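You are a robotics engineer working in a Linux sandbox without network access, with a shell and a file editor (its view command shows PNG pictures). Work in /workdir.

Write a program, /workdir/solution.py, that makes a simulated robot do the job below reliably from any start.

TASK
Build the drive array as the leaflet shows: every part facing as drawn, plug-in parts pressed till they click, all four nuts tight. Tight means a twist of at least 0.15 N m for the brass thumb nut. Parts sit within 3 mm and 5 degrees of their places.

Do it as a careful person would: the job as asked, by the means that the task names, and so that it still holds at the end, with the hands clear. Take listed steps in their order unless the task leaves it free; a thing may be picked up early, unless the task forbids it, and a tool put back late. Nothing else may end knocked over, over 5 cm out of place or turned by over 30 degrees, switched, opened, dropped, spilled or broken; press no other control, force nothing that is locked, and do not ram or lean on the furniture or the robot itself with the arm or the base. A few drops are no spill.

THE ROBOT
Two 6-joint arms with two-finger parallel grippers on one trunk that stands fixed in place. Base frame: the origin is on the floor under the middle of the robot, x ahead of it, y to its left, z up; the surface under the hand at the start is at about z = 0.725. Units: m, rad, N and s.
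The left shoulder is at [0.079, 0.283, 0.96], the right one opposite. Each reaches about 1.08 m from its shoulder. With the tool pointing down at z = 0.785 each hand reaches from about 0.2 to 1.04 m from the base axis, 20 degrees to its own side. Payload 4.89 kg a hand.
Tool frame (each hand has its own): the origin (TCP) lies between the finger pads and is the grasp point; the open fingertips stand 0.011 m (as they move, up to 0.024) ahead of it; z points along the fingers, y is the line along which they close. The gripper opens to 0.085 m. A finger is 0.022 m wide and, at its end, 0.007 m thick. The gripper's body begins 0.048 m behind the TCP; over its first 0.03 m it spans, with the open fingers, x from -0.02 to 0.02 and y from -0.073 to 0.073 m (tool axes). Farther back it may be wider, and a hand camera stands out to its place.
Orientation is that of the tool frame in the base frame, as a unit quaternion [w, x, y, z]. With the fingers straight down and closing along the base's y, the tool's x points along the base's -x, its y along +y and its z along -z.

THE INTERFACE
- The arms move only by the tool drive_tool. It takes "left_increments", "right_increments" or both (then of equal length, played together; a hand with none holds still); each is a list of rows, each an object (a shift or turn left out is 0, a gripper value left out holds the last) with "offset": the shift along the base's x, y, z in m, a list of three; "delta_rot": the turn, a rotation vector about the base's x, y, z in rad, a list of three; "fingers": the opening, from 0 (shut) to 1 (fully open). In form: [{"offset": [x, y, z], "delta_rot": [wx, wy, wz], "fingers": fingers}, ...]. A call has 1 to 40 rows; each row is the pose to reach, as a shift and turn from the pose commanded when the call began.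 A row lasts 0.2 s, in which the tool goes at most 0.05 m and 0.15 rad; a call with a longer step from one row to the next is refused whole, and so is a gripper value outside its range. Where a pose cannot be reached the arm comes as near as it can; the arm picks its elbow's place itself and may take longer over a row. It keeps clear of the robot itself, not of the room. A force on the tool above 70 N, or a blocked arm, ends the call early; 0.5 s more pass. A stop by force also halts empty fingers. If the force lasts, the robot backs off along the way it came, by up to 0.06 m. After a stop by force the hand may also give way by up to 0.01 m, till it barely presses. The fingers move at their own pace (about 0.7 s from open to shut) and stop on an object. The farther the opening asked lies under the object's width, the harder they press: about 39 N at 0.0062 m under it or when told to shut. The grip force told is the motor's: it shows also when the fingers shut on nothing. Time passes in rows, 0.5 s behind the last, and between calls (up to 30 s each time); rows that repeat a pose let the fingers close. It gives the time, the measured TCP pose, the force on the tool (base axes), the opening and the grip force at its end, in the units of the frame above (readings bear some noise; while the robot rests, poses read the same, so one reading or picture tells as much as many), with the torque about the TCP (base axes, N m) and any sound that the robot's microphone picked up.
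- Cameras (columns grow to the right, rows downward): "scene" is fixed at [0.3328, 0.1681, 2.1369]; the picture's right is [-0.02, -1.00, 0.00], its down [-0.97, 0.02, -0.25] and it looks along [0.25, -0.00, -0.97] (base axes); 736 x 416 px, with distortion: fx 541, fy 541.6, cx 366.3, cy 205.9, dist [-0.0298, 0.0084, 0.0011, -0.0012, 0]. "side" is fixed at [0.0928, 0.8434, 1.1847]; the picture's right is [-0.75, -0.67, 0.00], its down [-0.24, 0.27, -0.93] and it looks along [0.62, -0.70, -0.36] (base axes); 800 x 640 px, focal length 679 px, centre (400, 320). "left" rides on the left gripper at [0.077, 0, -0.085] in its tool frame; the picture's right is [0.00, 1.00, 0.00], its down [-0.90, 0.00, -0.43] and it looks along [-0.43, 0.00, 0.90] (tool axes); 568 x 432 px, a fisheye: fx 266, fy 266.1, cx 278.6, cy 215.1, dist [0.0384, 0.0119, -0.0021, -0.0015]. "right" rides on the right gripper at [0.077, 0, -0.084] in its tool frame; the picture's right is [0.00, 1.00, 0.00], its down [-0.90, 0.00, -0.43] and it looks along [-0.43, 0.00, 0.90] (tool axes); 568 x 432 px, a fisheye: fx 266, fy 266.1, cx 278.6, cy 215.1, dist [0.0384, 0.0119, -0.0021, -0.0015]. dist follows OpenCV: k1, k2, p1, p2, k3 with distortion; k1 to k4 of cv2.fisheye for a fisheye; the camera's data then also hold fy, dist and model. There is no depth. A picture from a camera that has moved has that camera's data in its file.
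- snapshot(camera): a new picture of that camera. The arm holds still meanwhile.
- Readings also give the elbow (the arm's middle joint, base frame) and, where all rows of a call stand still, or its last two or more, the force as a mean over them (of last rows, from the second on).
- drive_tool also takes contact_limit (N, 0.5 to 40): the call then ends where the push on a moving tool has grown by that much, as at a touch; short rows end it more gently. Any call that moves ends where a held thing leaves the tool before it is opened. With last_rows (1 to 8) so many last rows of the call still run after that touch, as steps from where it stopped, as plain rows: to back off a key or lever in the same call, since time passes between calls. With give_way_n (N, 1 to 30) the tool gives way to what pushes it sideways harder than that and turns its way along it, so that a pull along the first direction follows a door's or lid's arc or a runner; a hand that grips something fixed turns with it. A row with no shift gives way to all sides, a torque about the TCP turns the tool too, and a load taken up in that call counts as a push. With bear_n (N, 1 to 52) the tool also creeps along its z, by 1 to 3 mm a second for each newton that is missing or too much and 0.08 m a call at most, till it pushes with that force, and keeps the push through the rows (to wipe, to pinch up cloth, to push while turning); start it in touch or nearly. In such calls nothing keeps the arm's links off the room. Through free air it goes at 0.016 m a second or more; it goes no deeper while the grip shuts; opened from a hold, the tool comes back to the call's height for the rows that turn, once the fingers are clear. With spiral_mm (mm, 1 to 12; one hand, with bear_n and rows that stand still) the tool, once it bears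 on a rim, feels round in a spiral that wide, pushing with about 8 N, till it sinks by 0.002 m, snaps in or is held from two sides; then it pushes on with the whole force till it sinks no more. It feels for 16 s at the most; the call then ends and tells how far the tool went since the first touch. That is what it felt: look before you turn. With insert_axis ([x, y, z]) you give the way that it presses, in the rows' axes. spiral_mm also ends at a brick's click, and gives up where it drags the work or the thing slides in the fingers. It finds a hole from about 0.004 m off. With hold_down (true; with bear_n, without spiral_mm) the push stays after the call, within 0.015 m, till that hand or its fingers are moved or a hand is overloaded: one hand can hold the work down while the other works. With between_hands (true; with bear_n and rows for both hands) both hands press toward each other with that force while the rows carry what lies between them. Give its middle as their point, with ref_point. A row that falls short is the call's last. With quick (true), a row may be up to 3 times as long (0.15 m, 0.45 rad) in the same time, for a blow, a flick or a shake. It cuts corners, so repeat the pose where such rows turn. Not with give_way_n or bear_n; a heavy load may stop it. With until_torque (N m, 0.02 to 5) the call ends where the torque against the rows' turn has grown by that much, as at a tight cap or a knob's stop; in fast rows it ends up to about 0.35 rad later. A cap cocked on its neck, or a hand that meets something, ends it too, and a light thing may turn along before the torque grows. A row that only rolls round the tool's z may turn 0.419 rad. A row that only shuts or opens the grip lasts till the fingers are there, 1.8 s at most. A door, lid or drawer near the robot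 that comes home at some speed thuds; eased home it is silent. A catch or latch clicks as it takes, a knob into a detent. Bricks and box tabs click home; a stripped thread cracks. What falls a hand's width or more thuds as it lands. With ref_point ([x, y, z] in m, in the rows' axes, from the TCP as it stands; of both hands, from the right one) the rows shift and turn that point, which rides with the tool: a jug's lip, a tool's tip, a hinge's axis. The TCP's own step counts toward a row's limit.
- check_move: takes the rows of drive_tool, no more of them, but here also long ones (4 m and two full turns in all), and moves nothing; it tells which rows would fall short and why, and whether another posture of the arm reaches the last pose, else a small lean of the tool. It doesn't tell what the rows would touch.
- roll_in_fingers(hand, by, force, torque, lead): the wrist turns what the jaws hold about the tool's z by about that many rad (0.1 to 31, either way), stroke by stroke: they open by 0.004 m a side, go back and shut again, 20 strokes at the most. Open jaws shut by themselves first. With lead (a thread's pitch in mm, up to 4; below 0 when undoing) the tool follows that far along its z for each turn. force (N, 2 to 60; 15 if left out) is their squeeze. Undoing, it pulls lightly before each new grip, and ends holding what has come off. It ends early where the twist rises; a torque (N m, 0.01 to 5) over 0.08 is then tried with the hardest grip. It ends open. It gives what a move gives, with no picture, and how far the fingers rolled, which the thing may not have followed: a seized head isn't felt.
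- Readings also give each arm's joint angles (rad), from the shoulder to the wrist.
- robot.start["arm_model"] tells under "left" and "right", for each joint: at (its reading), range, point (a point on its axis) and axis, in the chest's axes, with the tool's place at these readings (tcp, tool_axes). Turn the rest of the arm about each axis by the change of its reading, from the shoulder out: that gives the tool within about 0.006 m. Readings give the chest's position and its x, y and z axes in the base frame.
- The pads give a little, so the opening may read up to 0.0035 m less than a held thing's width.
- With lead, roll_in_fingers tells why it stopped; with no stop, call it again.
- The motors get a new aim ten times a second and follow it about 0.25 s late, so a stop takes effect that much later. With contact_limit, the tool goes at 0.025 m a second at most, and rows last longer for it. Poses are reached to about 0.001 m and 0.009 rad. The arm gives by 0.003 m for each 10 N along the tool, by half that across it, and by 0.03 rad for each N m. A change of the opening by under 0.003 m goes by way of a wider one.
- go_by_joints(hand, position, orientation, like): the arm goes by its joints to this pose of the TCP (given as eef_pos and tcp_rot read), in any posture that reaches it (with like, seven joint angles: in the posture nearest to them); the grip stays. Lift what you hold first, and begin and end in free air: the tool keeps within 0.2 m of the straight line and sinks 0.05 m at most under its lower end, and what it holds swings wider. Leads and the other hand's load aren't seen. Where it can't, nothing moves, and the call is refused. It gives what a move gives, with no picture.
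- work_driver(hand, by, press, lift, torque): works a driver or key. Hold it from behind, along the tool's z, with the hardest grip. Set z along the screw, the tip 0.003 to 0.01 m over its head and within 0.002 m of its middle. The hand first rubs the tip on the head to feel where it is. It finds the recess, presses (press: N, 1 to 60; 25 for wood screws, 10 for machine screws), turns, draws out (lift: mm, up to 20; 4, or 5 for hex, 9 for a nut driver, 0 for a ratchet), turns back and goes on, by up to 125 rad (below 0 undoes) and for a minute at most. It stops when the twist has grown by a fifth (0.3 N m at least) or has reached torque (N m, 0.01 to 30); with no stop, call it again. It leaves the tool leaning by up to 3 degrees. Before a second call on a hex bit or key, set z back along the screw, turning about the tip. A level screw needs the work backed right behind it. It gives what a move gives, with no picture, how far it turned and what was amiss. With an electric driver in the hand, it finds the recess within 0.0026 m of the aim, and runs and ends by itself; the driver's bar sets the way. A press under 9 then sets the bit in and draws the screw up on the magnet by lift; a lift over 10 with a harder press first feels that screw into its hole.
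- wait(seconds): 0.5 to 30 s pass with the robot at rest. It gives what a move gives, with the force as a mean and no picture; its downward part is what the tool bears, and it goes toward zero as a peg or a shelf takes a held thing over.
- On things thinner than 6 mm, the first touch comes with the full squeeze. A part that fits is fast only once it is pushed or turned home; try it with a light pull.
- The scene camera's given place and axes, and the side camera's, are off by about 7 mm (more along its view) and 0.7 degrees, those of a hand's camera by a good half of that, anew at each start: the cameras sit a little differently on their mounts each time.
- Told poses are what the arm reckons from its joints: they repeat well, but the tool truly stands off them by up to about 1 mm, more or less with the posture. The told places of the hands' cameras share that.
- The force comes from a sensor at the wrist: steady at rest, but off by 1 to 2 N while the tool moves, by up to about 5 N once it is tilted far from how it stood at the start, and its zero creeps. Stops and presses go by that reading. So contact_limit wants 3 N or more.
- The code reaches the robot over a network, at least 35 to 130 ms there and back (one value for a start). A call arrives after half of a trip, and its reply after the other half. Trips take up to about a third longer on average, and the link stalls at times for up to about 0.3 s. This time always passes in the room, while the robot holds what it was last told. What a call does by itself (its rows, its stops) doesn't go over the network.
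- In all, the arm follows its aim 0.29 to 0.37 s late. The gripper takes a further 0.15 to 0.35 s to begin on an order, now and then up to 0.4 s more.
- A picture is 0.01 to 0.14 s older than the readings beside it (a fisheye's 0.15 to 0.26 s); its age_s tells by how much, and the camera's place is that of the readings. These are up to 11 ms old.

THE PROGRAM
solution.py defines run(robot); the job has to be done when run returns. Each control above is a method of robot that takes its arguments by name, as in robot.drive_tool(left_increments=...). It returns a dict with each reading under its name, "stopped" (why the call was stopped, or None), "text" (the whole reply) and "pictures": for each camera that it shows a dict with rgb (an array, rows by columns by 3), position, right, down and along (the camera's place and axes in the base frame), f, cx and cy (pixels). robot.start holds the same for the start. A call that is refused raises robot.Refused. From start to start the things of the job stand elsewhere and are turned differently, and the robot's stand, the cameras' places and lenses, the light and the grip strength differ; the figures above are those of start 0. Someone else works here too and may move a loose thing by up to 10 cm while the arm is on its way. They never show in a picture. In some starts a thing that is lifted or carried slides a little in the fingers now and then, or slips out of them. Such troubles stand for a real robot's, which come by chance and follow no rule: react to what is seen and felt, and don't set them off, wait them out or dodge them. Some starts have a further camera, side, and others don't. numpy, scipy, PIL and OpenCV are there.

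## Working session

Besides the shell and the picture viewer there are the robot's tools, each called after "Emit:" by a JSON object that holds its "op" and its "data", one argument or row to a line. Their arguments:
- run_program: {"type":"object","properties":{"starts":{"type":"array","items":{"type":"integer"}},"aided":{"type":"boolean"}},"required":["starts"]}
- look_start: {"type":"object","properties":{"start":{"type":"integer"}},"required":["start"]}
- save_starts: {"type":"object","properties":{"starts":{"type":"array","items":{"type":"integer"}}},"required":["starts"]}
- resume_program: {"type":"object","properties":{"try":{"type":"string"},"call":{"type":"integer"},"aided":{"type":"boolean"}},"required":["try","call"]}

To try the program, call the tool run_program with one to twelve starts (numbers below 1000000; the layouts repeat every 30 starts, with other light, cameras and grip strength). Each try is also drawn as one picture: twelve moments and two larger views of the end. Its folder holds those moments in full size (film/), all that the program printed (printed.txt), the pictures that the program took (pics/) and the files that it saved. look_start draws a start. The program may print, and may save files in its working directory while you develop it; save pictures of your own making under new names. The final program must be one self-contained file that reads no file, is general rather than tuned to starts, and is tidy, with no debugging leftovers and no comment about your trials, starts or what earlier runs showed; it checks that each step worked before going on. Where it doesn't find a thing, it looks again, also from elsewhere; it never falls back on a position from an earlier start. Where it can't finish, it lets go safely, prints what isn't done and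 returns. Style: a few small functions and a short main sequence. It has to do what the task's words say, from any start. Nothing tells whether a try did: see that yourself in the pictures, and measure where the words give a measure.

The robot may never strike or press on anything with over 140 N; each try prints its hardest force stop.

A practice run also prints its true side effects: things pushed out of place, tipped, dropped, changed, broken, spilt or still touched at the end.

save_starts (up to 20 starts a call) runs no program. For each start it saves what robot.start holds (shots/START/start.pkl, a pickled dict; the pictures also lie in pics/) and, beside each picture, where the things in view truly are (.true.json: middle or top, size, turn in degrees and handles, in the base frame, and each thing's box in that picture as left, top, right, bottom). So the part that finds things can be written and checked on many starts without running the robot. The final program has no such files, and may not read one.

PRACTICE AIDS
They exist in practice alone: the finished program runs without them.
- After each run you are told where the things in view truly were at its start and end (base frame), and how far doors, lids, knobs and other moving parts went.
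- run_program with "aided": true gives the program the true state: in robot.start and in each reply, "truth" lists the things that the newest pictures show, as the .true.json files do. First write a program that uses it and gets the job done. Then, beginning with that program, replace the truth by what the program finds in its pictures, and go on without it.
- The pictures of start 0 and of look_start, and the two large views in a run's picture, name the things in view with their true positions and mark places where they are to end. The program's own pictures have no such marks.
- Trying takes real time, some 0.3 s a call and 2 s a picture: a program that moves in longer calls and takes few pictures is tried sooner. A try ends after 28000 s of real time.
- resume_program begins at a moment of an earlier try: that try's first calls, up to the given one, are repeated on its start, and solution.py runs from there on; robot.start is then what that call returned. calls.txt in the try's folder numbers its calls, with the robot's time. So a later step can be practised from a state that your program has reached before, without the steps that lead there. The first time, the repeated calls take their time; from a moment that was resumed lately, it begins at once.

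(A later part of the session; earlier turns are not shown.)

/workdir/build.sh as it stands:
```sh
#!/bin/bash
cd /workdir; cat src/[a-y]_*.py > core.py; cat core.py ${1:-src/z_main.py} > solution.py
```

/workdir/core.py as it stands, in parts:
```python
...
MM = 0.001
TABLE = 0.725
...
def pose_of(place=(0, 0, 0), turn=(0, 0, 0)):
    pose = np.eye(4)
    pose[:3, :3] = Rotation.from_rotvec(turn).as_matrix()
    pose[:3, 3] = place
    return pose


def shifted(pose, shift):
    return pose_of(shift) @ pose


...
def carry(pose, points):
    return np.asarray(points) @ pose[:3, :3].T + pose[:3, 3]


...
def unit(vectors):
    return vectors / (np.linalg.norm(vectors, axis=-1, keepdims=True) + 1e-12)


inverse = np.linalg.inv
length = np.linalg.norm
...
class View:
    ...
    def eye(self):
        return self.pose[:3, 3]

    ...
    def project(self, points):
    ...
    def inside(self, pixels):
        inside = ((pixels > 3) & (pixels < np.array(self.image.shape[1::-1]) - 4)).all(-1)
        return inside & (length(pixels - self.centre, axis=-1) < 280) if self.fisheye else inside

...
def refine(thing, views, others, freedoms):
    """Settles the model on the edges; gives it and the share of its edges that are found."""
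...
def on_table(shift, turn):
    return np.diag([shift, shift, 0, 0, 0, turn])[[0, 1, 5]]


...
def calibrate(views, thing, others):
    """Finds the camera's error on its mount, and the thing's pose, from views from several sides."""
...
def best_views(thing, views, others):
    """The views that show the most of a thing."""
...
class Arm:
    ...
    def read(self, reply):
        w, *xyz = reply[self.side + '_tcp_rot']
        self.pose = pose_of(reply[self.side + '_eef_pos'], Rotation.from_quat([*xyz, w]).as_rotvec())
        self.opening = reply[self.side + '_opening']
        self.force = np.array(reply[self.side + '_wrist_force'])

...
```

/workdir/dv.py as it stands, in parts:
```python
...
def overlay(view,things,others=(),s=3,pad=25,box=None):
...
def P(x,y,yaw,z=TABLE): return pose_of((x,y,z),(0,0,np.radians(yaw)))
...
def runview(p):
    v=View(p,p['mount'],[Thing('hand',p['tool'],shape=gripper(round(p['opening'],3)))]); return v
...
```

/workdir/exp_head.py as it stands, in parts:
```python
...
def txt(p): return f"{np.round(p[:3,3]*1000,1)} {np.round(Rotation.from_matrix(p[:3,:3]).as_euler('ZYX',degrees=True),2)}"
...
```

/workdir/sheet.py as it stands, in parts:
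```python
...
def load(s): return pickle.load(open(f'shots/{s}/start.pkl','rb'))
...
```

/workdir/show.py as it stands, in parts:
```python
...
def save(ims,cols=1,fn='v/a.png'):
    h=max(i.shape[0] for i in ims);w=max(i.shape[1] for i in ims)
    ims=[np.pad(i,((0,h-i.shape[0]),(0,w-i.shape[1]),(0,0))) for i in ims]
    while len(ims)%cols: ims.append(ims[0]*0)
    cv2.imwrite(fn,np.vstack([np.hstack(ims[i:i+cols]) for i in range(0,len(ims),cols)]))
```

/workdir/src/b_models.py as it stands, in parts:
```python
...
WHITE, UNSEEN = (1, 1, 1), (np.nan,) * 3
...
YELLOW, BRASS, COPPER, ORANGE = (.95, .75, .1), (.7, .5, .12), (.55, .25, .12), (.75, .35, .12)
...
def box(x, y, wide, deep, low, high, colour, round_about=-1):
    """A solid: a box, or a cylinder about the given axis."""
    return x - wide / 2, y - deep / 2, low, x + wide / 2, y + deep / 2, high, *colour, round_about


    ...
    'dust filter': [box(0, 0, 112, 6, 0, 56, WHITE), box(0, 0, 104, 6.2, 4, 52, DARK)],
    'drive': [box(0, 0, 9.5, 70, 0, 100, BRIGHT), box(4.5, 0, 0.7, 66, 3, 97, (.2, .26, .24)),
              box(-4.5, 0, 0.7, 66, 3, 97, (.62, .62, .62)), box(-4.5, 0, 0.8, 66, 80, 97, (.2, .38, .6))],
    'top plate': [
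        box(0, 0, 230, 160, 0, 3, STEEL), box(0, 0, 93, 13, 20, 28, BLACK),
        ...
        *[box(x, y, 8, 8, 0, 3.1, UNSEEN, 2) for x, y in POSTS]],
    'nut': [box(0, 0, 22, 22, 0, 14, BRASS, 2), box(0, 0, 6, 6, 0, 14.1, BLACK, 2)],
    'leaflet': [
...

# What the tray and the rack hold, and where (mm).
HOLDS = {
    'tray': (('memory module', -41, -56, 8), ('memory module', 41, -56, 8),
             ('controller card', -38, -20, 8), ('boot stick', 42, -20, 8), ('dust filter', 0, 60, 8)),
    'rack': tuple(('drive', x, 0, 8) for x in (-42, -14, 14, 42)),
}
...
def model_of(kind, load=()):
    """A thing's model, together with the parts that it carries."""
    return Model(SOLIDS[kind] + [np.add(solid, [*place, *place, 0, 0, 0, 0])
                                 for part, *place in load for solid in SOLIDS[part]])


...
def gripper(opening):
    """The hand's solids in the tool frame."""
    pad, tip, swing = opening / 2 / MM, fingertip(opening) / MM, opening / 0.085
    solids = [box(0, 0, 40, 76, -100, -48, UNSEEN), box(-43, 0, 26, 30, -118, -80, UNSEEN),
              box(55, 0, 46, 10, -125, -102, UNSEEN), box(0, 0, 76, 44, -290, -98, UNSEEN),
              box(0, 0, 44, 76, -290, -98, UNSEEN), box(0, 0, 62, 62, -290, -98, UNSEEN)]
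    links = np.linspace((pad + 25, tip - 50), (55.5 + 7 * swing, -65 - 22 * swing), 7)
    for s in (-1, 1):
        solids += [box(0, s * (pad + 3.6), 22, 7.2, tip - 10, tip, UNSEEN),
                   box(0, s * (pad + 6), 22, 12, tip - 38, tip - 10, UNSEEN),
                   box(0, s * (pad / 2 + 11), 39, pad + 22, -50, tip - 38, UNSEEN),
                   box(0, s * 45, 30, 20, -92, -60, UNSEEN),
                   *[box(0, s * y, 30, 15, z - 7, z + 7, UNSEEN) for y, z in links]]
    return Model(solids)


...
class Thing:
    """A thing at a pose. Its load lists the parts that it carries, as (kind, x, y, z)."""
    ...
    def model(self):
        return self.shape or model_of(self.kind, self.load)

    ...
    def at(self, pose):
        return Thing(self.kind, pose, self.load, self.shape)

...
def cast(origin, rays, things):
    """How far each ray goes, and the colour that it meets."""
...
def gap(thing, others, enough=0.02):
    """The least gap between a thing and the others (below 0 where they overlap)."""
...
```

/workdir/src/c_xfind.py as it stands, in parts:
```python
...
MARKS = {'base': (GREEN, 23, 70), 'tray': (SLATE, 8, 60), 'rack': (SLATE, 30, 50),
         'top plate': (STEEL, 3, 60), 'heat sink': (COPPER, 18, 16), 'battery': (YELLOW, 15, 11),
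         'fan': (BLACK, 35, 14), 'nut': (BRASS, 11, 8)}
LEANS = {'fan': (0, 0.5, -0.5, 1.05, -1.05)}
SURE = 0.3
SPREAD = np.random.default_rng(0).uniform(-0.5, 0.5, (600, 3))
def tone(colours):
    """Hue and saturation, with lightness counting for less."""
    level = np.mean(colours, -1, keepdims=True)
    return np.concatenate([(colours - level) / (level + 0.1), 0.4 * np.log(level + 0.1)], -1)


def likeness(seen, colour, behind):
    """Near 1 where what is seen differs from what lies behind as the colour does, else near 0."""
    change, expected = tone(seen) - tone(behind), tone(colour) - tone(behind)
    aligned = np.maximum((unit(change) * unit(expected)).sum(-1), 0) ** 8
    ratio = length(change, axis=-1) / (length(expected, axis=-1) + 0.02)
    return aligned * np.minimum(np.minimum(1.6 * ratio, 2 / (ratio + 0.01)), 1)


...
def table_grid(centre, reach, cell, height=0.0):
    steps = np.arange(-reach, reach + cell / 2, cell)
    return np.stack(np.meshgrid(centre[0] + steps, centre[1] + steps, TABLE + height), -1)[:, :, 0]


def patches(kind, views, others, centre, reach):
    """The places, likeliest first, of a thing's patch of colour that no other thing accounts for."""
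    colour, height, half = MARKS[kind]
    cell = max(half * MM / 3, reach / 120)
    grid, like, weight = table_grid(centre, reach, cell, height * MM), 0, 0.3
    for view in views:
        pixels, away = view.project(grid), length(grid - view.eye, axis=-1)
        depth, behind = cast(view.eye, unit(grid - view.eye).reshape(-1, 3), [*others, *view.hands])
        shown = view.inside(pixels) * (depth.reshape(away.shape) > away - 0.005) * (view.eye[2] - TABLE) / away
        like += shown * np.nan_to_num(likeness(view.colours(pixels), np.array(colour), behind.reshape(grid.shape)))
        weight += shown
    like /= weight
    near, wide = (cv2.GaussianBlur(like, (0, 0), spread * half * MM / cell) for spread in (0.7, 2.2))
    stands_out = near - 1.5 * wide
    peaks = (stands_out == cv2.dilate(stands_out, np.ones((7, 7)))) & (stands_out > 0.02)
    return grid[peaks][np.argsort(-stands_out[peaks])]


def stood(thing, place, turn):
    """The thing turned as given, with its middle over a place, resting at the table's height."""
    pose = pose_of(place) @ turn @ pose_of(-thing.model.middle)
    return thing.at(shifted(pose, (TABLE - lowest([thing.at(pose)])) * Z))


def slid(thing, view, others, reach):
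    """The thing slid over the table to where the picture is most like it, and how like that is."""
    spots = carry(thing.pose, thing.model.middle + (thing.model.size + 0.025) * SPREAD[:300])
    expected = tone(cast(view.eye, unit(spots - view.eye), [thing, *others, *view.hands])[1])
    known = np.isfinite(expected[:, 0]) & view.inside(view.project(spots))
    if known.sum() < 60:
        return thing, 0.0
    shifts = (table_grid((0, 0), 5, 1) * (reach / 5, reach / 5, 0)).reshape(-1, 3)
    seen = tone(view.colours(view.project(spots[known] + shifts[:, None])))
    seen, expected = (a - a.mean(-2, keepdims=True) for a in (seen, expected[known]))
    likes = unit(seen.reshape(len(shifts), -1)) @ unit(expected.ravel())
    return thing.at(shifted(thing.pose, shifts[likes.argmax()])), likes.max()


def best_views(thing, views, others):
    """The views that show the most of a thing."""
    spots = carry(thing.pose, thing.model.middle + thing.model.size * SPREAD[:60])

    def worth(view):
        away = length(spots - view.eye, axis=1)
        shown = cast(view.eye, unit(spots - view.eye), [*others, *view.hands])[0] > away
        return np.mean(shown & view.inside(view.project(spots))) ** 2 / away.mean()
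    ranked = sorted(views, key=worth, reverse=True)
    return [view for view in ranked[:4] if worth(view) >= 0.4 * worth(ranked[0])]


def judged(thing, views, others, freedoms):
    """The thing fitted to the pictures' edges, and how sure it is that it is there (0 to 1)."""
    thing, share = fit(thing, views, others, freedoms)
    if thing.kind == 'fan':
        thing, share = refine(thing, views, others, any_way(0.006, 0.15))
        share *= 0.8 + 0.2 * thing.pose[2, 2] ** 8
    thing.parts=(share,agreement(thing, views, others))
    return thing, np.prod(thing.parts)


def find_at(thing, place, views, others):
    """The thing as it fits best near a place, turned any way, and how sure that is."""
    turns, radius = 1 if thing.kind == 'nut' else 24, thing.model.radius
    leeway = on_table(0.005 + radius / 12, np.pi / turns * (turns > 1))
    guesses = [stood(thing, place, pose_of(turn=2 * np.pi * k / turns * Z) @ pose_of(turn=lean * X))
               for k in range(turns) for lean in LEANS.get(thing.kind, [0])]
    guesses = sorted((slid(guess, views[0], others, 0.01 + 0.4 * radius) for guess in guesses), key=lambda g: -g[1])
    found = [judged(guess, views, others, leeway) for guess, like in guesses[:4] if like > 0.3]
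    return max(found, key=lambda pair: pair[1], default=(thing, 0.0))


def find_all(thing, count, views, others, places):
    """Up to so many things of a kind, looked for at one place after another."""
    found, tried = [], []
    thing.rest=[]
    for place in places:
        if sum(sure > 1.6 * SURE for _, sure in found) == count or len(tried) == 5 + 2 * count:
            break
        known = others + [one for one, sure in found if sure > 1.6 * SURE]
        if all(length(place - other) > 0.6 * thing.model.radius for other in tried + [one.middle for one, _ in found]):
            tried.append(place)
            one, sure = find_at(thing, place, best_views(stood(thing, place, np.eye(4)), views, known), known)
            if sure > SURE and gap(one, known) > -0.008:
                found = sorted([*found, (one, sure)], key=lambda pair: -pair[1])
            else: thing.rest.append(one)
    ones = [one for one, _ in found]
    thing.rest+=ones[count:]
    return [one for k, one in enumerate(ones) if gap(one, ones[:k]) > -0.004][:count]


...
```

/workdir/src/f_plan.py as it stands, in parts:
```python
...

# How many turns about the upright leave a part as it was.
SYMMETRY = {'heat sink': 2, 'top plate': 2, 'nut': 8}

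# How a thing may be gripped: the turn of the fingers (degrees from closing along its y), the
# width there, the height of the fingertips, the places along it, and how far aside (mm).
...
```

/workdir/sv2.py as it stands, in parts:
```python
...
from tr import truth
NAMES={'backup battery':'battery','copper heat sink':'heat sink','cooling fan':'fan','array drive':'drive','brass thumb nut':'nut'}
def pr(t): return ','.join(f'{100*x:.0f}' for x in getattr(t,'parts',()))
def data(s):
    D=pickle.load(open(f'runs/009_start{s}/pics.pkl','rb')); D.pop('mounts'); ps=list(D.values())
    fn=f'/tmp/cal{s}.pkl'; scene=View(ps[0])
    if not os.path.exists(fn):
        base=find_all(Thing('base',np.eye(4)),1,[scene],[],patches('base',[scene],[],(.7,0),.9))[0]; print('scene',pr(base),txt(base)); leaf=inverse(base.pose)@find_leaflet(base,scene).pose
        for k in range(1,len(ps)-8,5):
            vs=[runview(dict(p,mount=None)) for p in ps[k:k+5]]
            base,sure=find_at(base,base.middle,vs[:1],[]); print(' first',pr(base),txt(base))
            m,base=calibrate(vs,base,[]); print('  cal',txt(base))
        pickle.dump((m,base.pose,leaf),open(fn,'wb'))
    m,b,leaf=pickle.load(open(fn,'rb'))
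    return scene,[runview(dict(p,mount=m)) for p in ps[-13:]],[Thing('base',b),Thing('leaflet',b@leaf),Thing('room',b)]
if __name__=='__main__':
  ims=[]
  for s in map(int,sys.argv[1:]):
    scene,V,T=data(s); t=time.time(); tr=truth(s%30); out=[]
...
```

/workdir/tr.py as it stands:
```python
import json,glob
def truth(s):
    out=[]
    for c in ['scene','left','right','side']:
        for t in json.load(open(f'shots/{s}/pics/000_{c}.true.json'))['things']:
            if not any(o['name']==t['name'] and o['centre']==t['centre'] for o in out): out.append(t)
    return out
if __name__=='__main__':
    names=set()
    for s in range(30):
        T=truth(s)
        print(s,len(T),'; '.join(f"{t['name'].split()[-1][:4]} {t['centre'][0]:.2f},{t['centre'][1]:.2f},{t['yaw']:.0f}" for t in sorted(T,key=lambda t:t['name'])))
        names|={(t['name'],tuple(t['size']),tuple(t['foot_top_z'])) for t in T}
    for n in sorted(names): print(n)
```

```bash
cd /workdir && python - <<'E'
s=open('src/b_models.py').read()
a=s.index("    'drive': ["); b=s.index("    'top plate': [")
s=s[:a]+"""    'drive': [box(0, 0, 9.5, 70, 0, 100, (.9, .9, .92)), box(4.5, 0, 0.6, 70, 0, 100, (.2, .26, .24)),
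              box(-4.5, 0, 0.6, 70, 0, 82, (.62, .62, .62)), box(-4.5, 0, 0.6, 70, 82, 100, (.2, .38, .6))],
"""+s[b:]
s=s.replace("'nut': [box(0, 0, 22, 22, 0, 14, BRASS, 2), ","'nut': [box(0, 0, 22, 22, 6, 14, BRASS, 2), box(0, 0, 12, 12, 0, 6, UNSEEN, 2),\n            ")
open('src/b_models.py','w').write(s)
s=open('src/c_xfind.py').read()
a=s.index('def patches'); b=s.index('def stood')
s=s[:a]+'''def unexplained(places, view, others):
    """The colours at places on the table, and how well the view shows them past the known things."""
    pixels, away = view.project(places), length(places - view.eye, axis=-1)
    depth, behind = cast(view.eye, unit(places - view.eye).reshape(-1, 3), [*others, *view.hands])
    shown = view.inside(pixels) & (depth.reshape(away.shape) > away - 0.005)
    return view.colours(pixels), behind.reshape(places.shape), shown * (view.eye[2] - TABLE) / away


def bare(places, radius, views, others):
    """The share of a ring around each place that shows the white table or a known thing."""
    angles = np.linspace(0, 2 * np.pi, 12, False)[:, None]
    rings = places[:, None] * (1, 1, 0) + radius * (np.cos(angles) * X + np.sin(angles) * Y) + TABLE * Z
    white, weight = 0.1, 0.1
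    for view in views:
        colours, _, shown = unexplained(rings, view, others)
        white += shown * (colours.min(-1) > np.maximum(0.45, 0.8 * colours.max(-1)))
        weight += shown
    return (white / weight).mean(1)


def patches(kind, views, others, centre, reach):
    """The places, likeliest first, of a thing's patch of colour that no other thing accounts for."""
    colour, height, half = MARKS[kind]
    cell = max(half * MM / 3, reach / 120)
    grid, like, weight = table_grid(centre, reach, cell, height * MM), 0, 0.3
    for view in views:
        colours, behind, shown = unexplained(grid, view, others)
        like += shown * np.nan_to_num(likeness(colours, np.array(colour), behind))
        weight += shown
    near, wide = (cv2.GaussianBlur(like / weight, (0, 0), spread * half * MM / cell) for spread in (0.7, 2.2))
    stands_out = near - 1.3 * wide
    peaks = (stands_out == cv2.dilate(stands_out, np.ones((7, 7)))) & (stands_out > 0.02)
    places = grid[peaks][np.argsort(-stands_out[peaks])]
    return places[bare(places, model_of(kind).radius + 0.015, views, others) > 0.4] if len(places) else places


'''+s[b:]
s=s.replace("SURE = 0.3","SURE, GOOD = 0.24, 0.4").replace("1.6 * SURE","GOOD").replace("0.01 + 0.4 * radius","0.01 + 0.45 * radius")
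s=s.replace("def find_at(","""def facing(thing, views, others):
    \"\"\"The thing or the same turned half round, whichever the pictures show.\"\"\"
    twin = thing.at(thing.pose @ pose_of(turn=np.pi * Z))
    spots, lead = carry(thing.pose, thing.model.middle + thing.model.size * SPREAD), 0.0
    for view in views:
        pixels, rays = view.project(spots), unit(spots - view.eye)
        own, other = (tone(cast(view.eye, rays, [one, *others, *view.hands])[1]) for one in (thing, twin))
        seen = tone(view.colours(pixels[None])[0])
        lead += np.nansum((length(seen - other, axis=1) - length(seen - own, axis=1)) * view.inside(pixels))
    return thing if lead >= 0 else twin


def find_at(""")
s=s.replace("""    if thing.kind == 'fan':
        thing, share = refine""","""    if thing.kind in ('rack', 'battery', 'fan') and (twin := facing(thing, views, others)) is not thing:
        thing, share = refine(twin, views, others, freedoms)
    if thing.kind == 'fan':
        thing, share = refine""")
open('src/c_xfind.py','w').write(s)
E
./build.sh exp4.py;export OMP_NUM_THREADS=1 OPENBLAS_NUM_THREADS=1; python sv2.py 62 63 64 65 66 72 > /tmp/o1 2>&1 & python sv2.py 74 82 84 88 69 80; wait; cat /tmp/o1
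```

```text
74 96s tray 57,78@-91 | rack 51,66@-83 [4:21,41] | late MISSING [7:57,64] | sink 66,84/3mm181d | tery 75,74/1mm0d | fan 87,91/1mm0dT1 52,89/23mm47dT62 [1:39,69] | nut 88,75 93,71 75,66 78,62
82 81s tray 60,78@-90 | rack MISSING [7:36,52] | late 57,75/1mm179d | sink 86,86/1mm90d | tery 72,79/0mm-2d | fan 83,78/2mm2dT8 76,79/62mm180dT55 [3:60,83] | nut 95,73 89,68 80,71 81,60
84 108s tray 66,80@-90 | rack MISSING [7:39,50] | late 91,58/2mm-0d | sink 86,88/1mm181d | tery 74,64/0mm-0d | fan 94,92/1mm-0dT1 94,81/6mm180dT2 [1:68,81] | nut 88,75 94,69 81,68 70,48 [9:45,53]
88 56s tray 69,80@-87 | rack 59,68@-89 | late 91,61/1mm-0d | sink 78,88/1mm270d | tery 71,77/1mm1d | fan 94,86/1mm-3dT3 72,81/489mm227dT0 [4:95,94] | nut 92,78 88,78 91,74 87,62
69 67s tray 65,76@-90 | rack 66,68@-91 | late 50,64/5mm185d [6:17,28] | sink 85,86/1mm0d | tery 90,81/1mm-1d | fan 99,84/1mm1dT0 71,87/399mm-19dT0 [3:70,82] | nut 92,75 91,57 84,60 82,59
80 102s tray 68,80@-88 | rack MISSING [6:34,58] | late 60,66/1mm-1d [6:24,39] | sink 75,79/1mm180d | tery 66,67/1mm-4d | fan 91,85/0mm-2dT1 61,61/30mm-70dT29 [7:69,80] | nut 91,73 91,71 74,72 63,46 [9:45,55]
62 83s tray 61,78@-90 | rack 50,66@-83 [4:15,44] | late 55,63/3mm2d [6:24,65] | sink 68,87/4mm181d | tery 74,80/2mm1d | fan 59,95/4mm-0dT59 58,69/339mm59dT28 [1:44,65] | nut 82,75 70,77 71,68 78,59
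63 80s tray 60,75@-90 | rack 58,66@-108 [3:14,39] | late 75,53/8mm0d [6:39,35] | sink 87,90/2mm-0d | tery 84,71/1mm-1d | fan 92,88/2mm-1dT1 70,60/37mm49dT61 [1:47,69] | nut 81,73 81,71 80,58 73,44 [9:33,90]
64 85s tray 70,82@-135 | rack MISSING [7:34,51] | late 89,65/1mm180d | sink 69,80/0mm-89d | tery 64,78/2mm1d | fan 98,92/1mm-0dT2 96,85/2mm2dT1 [1:41,64] | nut 88,76 87,75 85,76 68,56 [9:41,52]
65 100s tray 66,78@-96 | rack 55,66@-79 [6:11,51] | late 78,84/1mm0d | sink 81,87/0mm-90d | tery 76,72/1mm-1d | fan 98,89/2mm2dT2 75,89/2mm-5dT5 [2:59,71] | nut 84,74 76,67 84,56 63,62 [9:50,59]
66 95s tray 66,78@-92 | rack 49,50@-90 [3:23,24] | late 61,60/9mm180d [6:11,37] | sink 70,90/2mm269d | tery 83,81/1mm1d | fan 99,95/1mm1dT1 96,81/2mm-0dT1 [2:43,65] | nut 90,82 97,75 74,78 71,78
72 73s tray 64,72@-103 | rack MISSING [5:33,51] | late 92,78/2mm-0d | sink 85,85/1mm0d | tery 86,80/1mm1d | fan 94,93/1mm-0dT0 71,88/521mm39dT0 [1:53,80] | nut 90,74 85,76 85,75 80,74
```

```bash
cd /workdir && cat > t4.py <<'E'
from sv2 import *
ims=[]
for s in (74,82,72,88):
    scene,V,T0=data(s); T=[Thing(*t) for t in pickle.load(open(f'/tmp/T{s}.pkl','rb'))]
    print(txt(T[1].at(inverse(T[0].pose)@T[1].pose)),[txt(t) for t in T if t.kind=='fan'])
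    for v in (V[6],V[8]): ims.append(cv2.resize(overlay(v,[t for t in T if t.kind!='room'],T[2:3],s=3,box=(0,0,568,432)),(568+142,540),interpolation=cv2.INTER_AREA)[:400])
show.save(ims,2)
E
python t4.py
```

```text
leaflet [  0.  202.3 127.5] [ 0.    0.   58.21] ['fan [ 742.9 -114.4  725.3] [86.4  -0.3  -0.65]', 'fan [ 974.  -187.8  733.4] [ 39.24 -13.13  61.01]']
leaflet [ -2.9 205.7 127.5] [ 0.    0.   58.21] ['fan [ 851.5 -304.6  730. ] [-99.8    8.4   -0.15]', 'fan [1015.4 -358.8  729.9] [ 33.62   0.42 -55.4 ]']
leaflet [ -0.  209.  127.5] [ 0.    0.   58.21] ['fan [733.9  -5.4 725.8] [ 1.7565e+02 -1.9000e-01  1.0000e-01]', 'fan [ 262.8 -227.2  725. ] [-1.4462e+02  4.0000e-02  1.7000e-01]']
leaflet [  0.  203.3 127.5] [ 0.    0.   58.21] ['fan [ 927.4 -222.4  731.6] [-13.     1.6    2.03]', 'fan [ 440.3 -198.9  725.8] [-1.432e+02 -2.400e-01  6.000e-02]']
```

View /workdir/v/a.png

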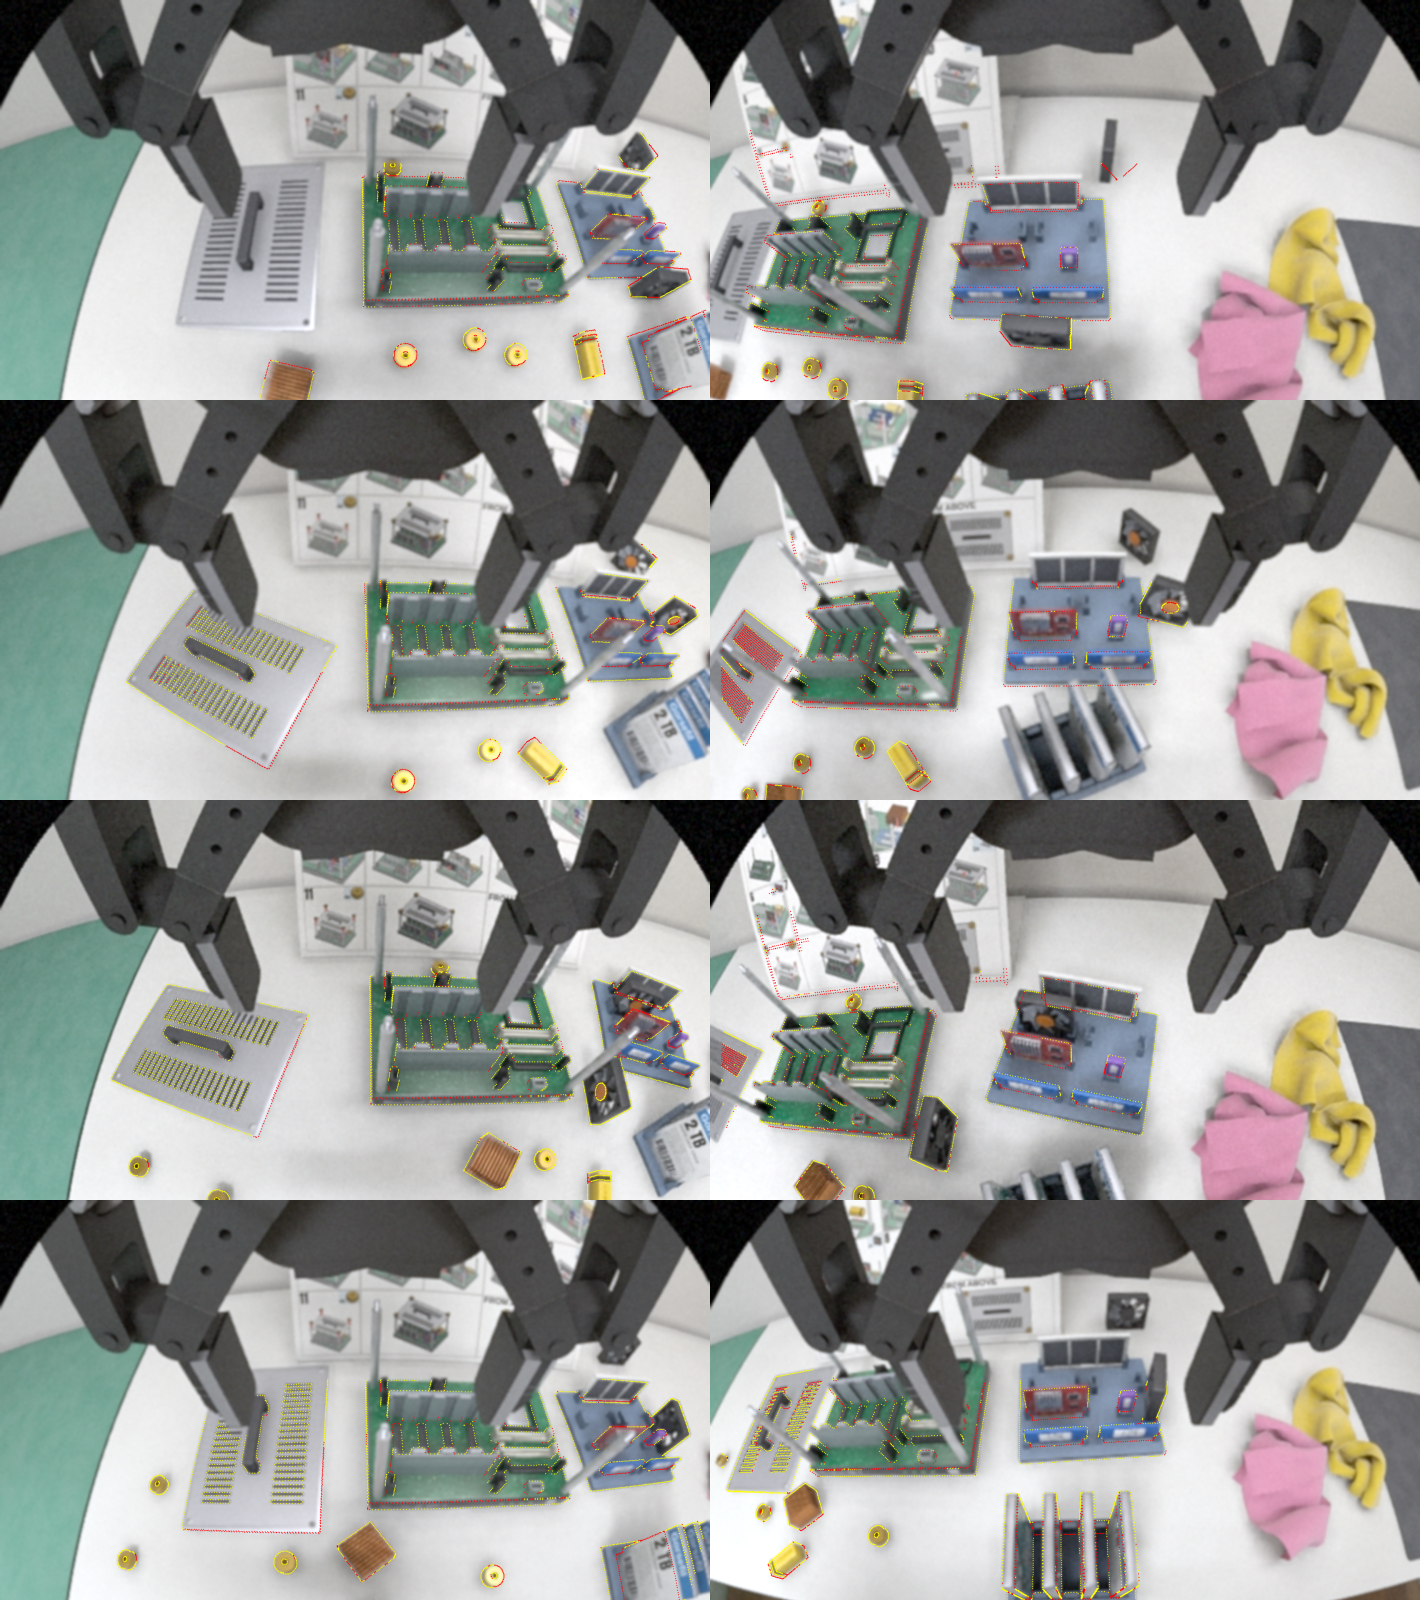

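```bash
cd /workdir && python - <<'E'
s=open('src/b_models.py').read()
s=s.replace("""    links = np.linspace((pad + 25, tip - 50), (55.5 + 7 * swing, -65 - 22 * swing), 7)
""","""    outer = np.linspace((pad + 25, tip - 50), (55.5 + 7 * swing, -65 - 22 * swing), 7)
    inner = np.linspace((pad + 8, tip - 44), (13, -76), 7)
""").replace("box(0, s * (pad / 2 + 11), 39, pad + 22, -50, tip - 38, UNSEEN),","box(0, s * (pad + 14), 30, 20, tip - 52, tip - 38, UNSEEN),\n                   *[box(0, s * y, 39, 14, z - 7, z + 7, UNSEEN) for y, z in inner[:5]],").replace("for y, z in links]]","for y, z in outer]]")
open('src/b_models.py','w').write(s)
E
./build.sh exp4.py; cat > t4.py <<'E'
from sv2 import *
for s in map(int,sys.argv[1:]):
    D=pickle.load(open(f'runs/009_start{s}/pics.pkl','rb')); D.pop('mounts'); ps=list(D.values())[-13:]
    m,b,leaf=pickle.load(open(f'/tmp/cal{s}.pkl','rb')); base=Thing('base',b)
    for sel in (range(5),range(13),(0,1,2,3,4,6,7),(0,1,2,3,4,11)):
        vs=[runview(dict(ps[k],mount=m)) for k in sel]; m2,b2=calibrate(vs,base,[])
        allv=[runview(dict(p,mount=m2)) for p in ps]
        print(s,len(vs),txt(Thing('m',m2)),txt(b2),[round(refine(b2,[v],[],on_table(1e-5,1e-5))[1]*100) for v in allv])
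E
python t4.py 74 82 > /tmp/o1 & python t4.py 62 88; wait; cat /tmp/o1
```

```text
62 5 m [ 0.   5.3 -2.3] [ 0.38  0.26 -0.57] base [813.9  51.6 725. ] [-90.1   0.    0. ] [70, 76, 67, 77, 72, 39, 58, 65, 56, 30, 39, 65, 0]
62 13 m [ 1.  4. -2.] [-0.01  0.15 -0.83] base [814.   51.7 725. ] [-89.78   0.     0.  ] [65, 75, 65, 77, 68, 74, 73, 72, 64, 46, 55, 69, 0]
62 7 m [ 0.1  4.9 -2.2] [ 0.1   0.32 -0.64] base [813.9  51.6 725. ] [-89.84   0.     0.  ] [66, 76, 67, 77, 68, 74, 77, 72, 59, 39, 36, 69, 0]
62 6 m [ 0.4  5.7 -2.2] [ 0.28  0.2  -0.47] base [813.9  51.6 725. ] [-90.04   0.     0.  ] [69, 77, 67, 77, 72, 46, 59, 68, 62, 31, 37, 68, 0]
88 5 m [ 1.1  4.6 -3.9] [ 0.36  0.24 -0.14] base [914.9 100.3 725. ] [-90.07   0.     0.  ] [71, 75, 71, 82, 75, 71, 73, 72, 56, 59, 69, 75, 0]
88 13 m [ 1.5  4.6 -3.5] [ 0.22  0.17 -0.12] base [914.8 100.4 725. ] [-89.95   0.     0.  ] [71, 77, 70, 83, 75, 75, 74, 74, 61, 59, 72, 77, 0]
88 7 m [ 1.2  4.9 -3.7] [ 0.25  0.26 -0.07] base [914.9 100.4 725. ] [-89.96   0.     0.  ] [71, 76, 71, 82, 76, 75, 75, 72, 58, 57, 69, 76, 0]
88 6 m [ 1.5  5.  -3.8] [ 0.32  0.16 -0.03] base [914.8 100.3 725. ] [-90.07   0.     0.  ] [72, 76, 71, 82, 75, 71, 71, 74, 60, 58, 70, 77, 0]
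74 5 m [-1.9  1.8  0.7] [ 0.36 -0.14 -0.15] base [816.4 149.3 725. ] [-90.3   0.    0. ] [64, 72, 60, 77, 71, 36, 56, 66, 45, 28, 56, 65, 0]
74 13 m [-1.4  0.5  0.7] [ 0.02 -0.17 -0.42] base [816.3 149.5 725. ] [-89.99   0.     0.  ] [63, 68, 59, 76, 70, 72, 68, 69, 65, 57, 71, 69, 0]
74 7 m [-1.2  0.7  0.5] [ 0.15 -0.24 -0.39] base [816.4 149.4 725. ] [-90.15   0.     0.  ] [61, 71, 61, 78, 71, 67, 68, 67, 57, 47, 69, 67, 0]
74 6 m [-2.1  1.9  0.6] [ 0.29 -0.07 -0.1 ] base [816.3 149.4 725. ] [-90.22   0.     0.  ] [64, 70, 63, 77, 71, 46, 57, 68, 50, 30, 53, 70, 0]
82 5 m [ 2.   4.3 -5.1] [ 0.74  0.12 -0.51] base [815.1  49.9 725. ] [-90.29   0.     0.  ] [68, 74, 70, 76, 71, 34, 61, 44, 42, 32, 49, 59, 0]
82 13 m [ 2.7  3.5 -4.6] [ 0.29  0.07 -0.65] base [815.2  50.2 725. ] [-89.87   0.     0.  ] [66, 73, 65, 75, 67, 72, 72, 65, 63, 56, 68, 67, 0]
82 7 m [ 2.2  4.5 -5. ] [ 0.44  0.14 -0.46] base [815.1  50.  725. ] [-90.03   0.     0.  ] [68, 73, 68, 76, 68, 66, 72, 66, 59, 44, 52, 65, 0]
82 6 m [ 2.1  4.6 -5.1] [ 0.63  0.12 -0.44] base [815.  50. 725.] [-90.19   0.     0.  ] [68, 73, 70, 76, 72, 40, 64, 53, 56, 33, 50, 65, 0]
```

```bash
cd /workdir && python - <<'E'
s=open('src/c_xfind.py').read()
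a=s.index('def slid'); b=s.index('def best_views')
s=s[:a]+'''def slid(thing, views, others, reach):
    """The thing slid over the table to where the pictures are most like it, and how like that is."""
    spots = carry(thing.pose, thing.model.middle + (thing.model.size + 0.025) * SPREAD[:200])
    shifts = (table_grid((0, 0), 4, 1) * (reach / 4, reach / 4, 0)).reshape(-1, 3)
    likes = 0
    for view in views:
        expected = tone(cast(view.eye, unit(spots - view.eye), [thing, *others, *view.hands])[1])
        known = np.isfinite(expected[:, 0]) & view.inside(view.project(spots))
        if known.sum() > 30:
            seen = tone(view.colours(view.project(spots[known] + shifts[:, None])))
            seen, expected = (a - a.mean(-2, keepdims=True) for a in (seen, expected[known]))
            likes += unit(seen.reshape(len(shifts), -1)) @ unit(expected.ravel()) / len(views)
    return thing.at(shifted(thing.pose, shifts[np.argmax(likes)])), np.max(likes)


'''+s[b:]
a=s.index('def find_at'); b=s.index('def find_all')
s=s[:a]+'''def find_at(thing, place, views, others):
    """The thing as it fits best near a place, turned any way, and how sure that is."""
    turns, radius = 1 if thing.kind == 'nut' else 24, thing.model.radius
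    guesses = [stood(thing, place, pose_of(turn=2 * np.pi * k / turns * Z) @ pose_of(turn=lean * X))
               for k in range(turns // SYMMETRY.get(thing.kind, 1) or 1) for lean in LEANS.get(thing.kind, [0])]
    for reach, shown, keep in ((0.01 + 0.55 * radius, views[:2], 8), (0.004 + 0.15 * radius, views, 3)):
        ranked = sorted((slid(guess, shown, others, reach) for guess in guesses), key=lambda pair: -pair[1])
        guesses = [guess for guess, like in ranked[:keep] if like > max(0.25, 0.8 * ranked[0][1]) ]
    leeway = on_table(0.004 + radius / 20, np.pi / turns * (turns > 1))
    found = [judged(guess, views, others, leeway) for guess in guesses]
    return max(found, key=lambda pair: pair[1], default=(thing, 0.0))


'''+s[b:]
s=s.replace("ranked[:4] if worth","ranked[:3] if worth").replace("(0, 0.5, -0.5, 1.05, -1.05)","(0, 1.05, -1.05)").replace("if gap(one, ones","if gap(one, ones").replace("gap(one, known) > -0.008","gap(one, [other for other in known if other.kind != 'leaflet']) > -0.008")
open('src/c_xfind.py','w').write(s)
s=open('src/f_plan.py').read()
a=s.index('# How many turns'); b=s.index('# How a thing may be gr')
sym=s[a:b]; open('src/f_plan.py','w').write(s[:a]+s[b:])
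s=open('src/b_models.py').read(); s=s.replace("# What the tray and the rack hold",sym+"# What the tray and the rack hold"); open('src/b_models.py','w').write(s)
s=open('sv2.py').read()
s=s.replace("    m,b,leaf=pickle.load(open(fn,'rb'))\n","""    m,b,leaf=pickle.load(open(fn,'rb'))
    if not os.path.exists(fn+'2'):
        m,b=calibrate([runview(dict(p,mount=m)) for p in ps[-13:-4]],Thing('base',b),[]); pickle.dump((m,b.pose,leaf),open(fn+'2','wb'))
    m,b,leaf=pickle.load(open(fn+'2','rb'))
""")
open('sv2.py','w').write(s)
E
./build.sh exp4.py;export OMP_NUM_THREADS=1 OPENBLAS_NUM_THREADS=1; python sv2.py 62 63 64 65 66 72 > /tmp/o1 2>&1 & python sv2.py 74 82 84 88 69 80; wait; cat /tmp/o1
```

```text
74 58s tray 62,80@-90 | rack 53,66@-83 [4:16,35] | late 90,57/2mm-0d | sink 79,83/1mm180d | tery 79,73/1mm0d | fan 97,92/2mm-2dT1 98,88/1mm0dT1 [1:42,69] | nut 84,78 84,70 73,65 72,58
82 48s tray 63,78@-90 | rack MISSING [7:39,52] | late 89,72/1mm180d | sink 83,85/1mm270d | tery 71,78/1mm-2d | fan 92,74/2mm2dT9 58,77/379mm215dT57 | nut 92,72 87,72 78,67 80,53
84 79s tray 67,83@-90 | rack 59,60@-95 [6:14,45] | late 81,47/10mm0d [6:26,38] | sink 85,86/1mm91d | tery 70,69/1mm-1d | fan 96,93/1mm-0dT1 62,83/357mm167dT58 | nut 96,73 86,76 82,69 74,57
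88 35s tray 69,78@-87 | rack 60,68@-89 | late 92,53/0mm-0d | sink 78,89/1mm-90d | tery 74,77/1mm1d | fan 99,94/2mm-1dT3 96,88/1mm-1dT1 [1:48,66] | nut 93,77 96,72 88,78 91,74
69 32s tray 66,77@-90 | rack 66,67@-91 | late 68,61/1mm-0d | sink 91,85/1mm-0d | tery 91,81/1mm-1d | fan 99,84/1mm1dT0 56,77/343mm240dT63 | nut 94,75 100,68 79,55 78,54
80 61s tray 69,80@-88 | rack 52,69@-85 [6:15,47] | late 81,64/1mm180d | sink 73,78/2mm0d | tery 65,67/1mm-3d | fan 93,96/2mm3dT2 93,86/1mm-1dT1 [5:66,93] | nut 93,73 88,71 73,73 69,57 [9:47,57]
62 63s tray 62,79@-90 | rack 49,66@-83 [5:46,71] | late 89,59/3mm1d | sink 59,85/4mm-89d | tery 75,79/1mm1d | fan 100,83/2mm0dT1 62,95/3mm-0dT58 [1:47,75] | nut 87,80 82,76 64,71 62,54 [9:35,73]
63 51s tray 61,77@-90 | rack 58,66@-107 [4:12,46] | late 88,49/1mm180d | sink 80,88/1mm-90d | tery 81,71/1mm-0d | fan 57,81/239mm65dT59 57,71/4mm177dT51 | nut 87,75 79,73 78,54 34,90 [9:49,59]
64 47s tray 70,82@-135 | rack MISSING [7:32,52] | late 93,60/1mm180d | sink 64,82/0mm1d | tery 64,82/2mm1d | fan 96,85/2mm2dT1 59,77/461mm150dT55 | nut 92,78 86,76 82,76 63,52 [9:45,53]
65 57s tray 65,78@-96 | rack 56,66@-79 [6:13,46] | late 80,82/0mm0d | sink 81,86/0mm-90d | tery 78,71/1mm-1d | fan 98,91/3mm2dT2 59,79/408mm-18dT65 | nut 94,71 80,77 68,75 68,64
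66 60s tray 65,78@-92 | rack MISSING [4:46,51] | late 76,52/17mm0d [6:9,53] | sink 87,89/0mm-90d | tery 86,82/1mm1d | fan 99,95/1mm1dT1 61,77/427mm-23dT58 | nut 91,82 97,75 89,80 88,78
72 46s tray 64,73@-102 | rack 51,63@-72 [4:21,46] | late 94,80/1mm-0d | sink 86,87/1mm0d | tery 86,81/0mm0d | fan 95,91/1mm-0dT0 61,78/320mm254dT60 | nut 94,74 90,76 84,76 78,76
```

```bash
cd /workdir && cat > t4.py <<'E'
from sv2 import *
ims=[]
for s,kind,k in ((84,'fan',1),(69,'fan',1),(63,'fan',0),(63,'fan',1),(65,'fan',1),(66,'top plate',0)):
    scene,V,T0=data(s); T=[Thing(*t) for t in pickle.load(open(f'/tmp/T{s}.pkl','rb'))]
    t=[t for t in T if t.kind==kind][k]; o=[x for x in T if x is not t]; vs=best_views(t,V[:9],o); print(s,txt(t),[V.index(v) for v in vs])
    for v in (vs*3)[:3]: ims.append(cv2.resize(overlay(v,[t],o,s=4,pad=30),(230,230)))
show.save(ims,6)
for s in (82,64,66):
    scene,V,T=data(s); dr=[t for t in truth(s%30) if t['name']=='array drive']; T=[Thing(*t) for t in pickle.load(open(f'/tmp/T{s}.pkl','rb'))][:4]
    c=np.mean([t['centre'] for t in dr],0); rack=Thing('rack',P(c[0],c[1],dr[0]['yaw']),HOLDS['rack'])
    vs=best_views(rack,V[:9],T); r,sure=judged(rack,vs,T,on_table(.005,.05)); pl=patches('rack',V[:9],T,T[0].middle,.6); print(txt(rack),txt(r),pr(r),[round(slid(r,[v],T,0)[1],2) for v in vs],pl[:3].round(3).tolist())
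    q,sure=find_at(rack,pl[0],vs,T); print('   ',txt(q),pr(q))
E
python t4.py
```

```text
84 fan [1007.8  280.7  728.2] [ 69.37   1.47 -57.55] [2, 1, 3]
69 fan [997.7 106.2 732.2] [ 73.96  -4.57 -63.22] [2, 1, 3]
63 fan [1003.6  205.1  730.1] [ 72.39  -2.95 -59.05] [2, 1, 3]
63 fan [ 925.3 -130.2  733. ] [73.2  -0.25 51.08] [8, 3, 2]
65 fan [1105.4  132.3  731.9] [ 76.5  -14.66 -64.29] [2, 1, 3]
66 top plate [885.1 337.5 725. ] [-5.88  0.    0.  ] [2, 1, 5]
rack [ 684.5 -192.   725. ] [-68.   0.   0.] rack [ 684.2 -191.9  725. ] [-68.29   0.     0.  ] 57,62 [np.float64(0.69), np.float64(0.69), np.float64(0.73)] [[0.698, -0.233, 0.755], [0.832, 0.067, 0.755], [0.798, 0.333, 0.755]]
    rack [ 694.9 -218.4  725. ] [-68.57   0.     0.  ] 39,52
rack [ 445.8 -579.5  725. ] [-116.    0.    0.] rack [ 444.8 -579.6  725. ] [-116.    0.    0.] 54,63 [np.float64(0.83), np.float64(0.6), np.float64(0.65)] [[0.417, -0.623, 0.755], [0.901, -0.306, 0.755], [0.717, -0.506, 0.755]]
    rack [ 433.8 -603.1  725. ] [-115.91    0.      0.  ] 32,52
rack [739.8 -98.  725. ] [-89.   0.   0.] rack [739.6 -97.3 725. ] [-89.4   0.    0. ] 66,67 [np.float64(0.69), np.float64(0.67), np.float64(0.76)] [[0.732, -0.15, 0.755], [0.865, 0.117, 0.755], [0.882, 0.334, 0.755]]
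    rack [ 739.9 -125.4  725. ] [-89.57   0.     0.  ] 46,51
```

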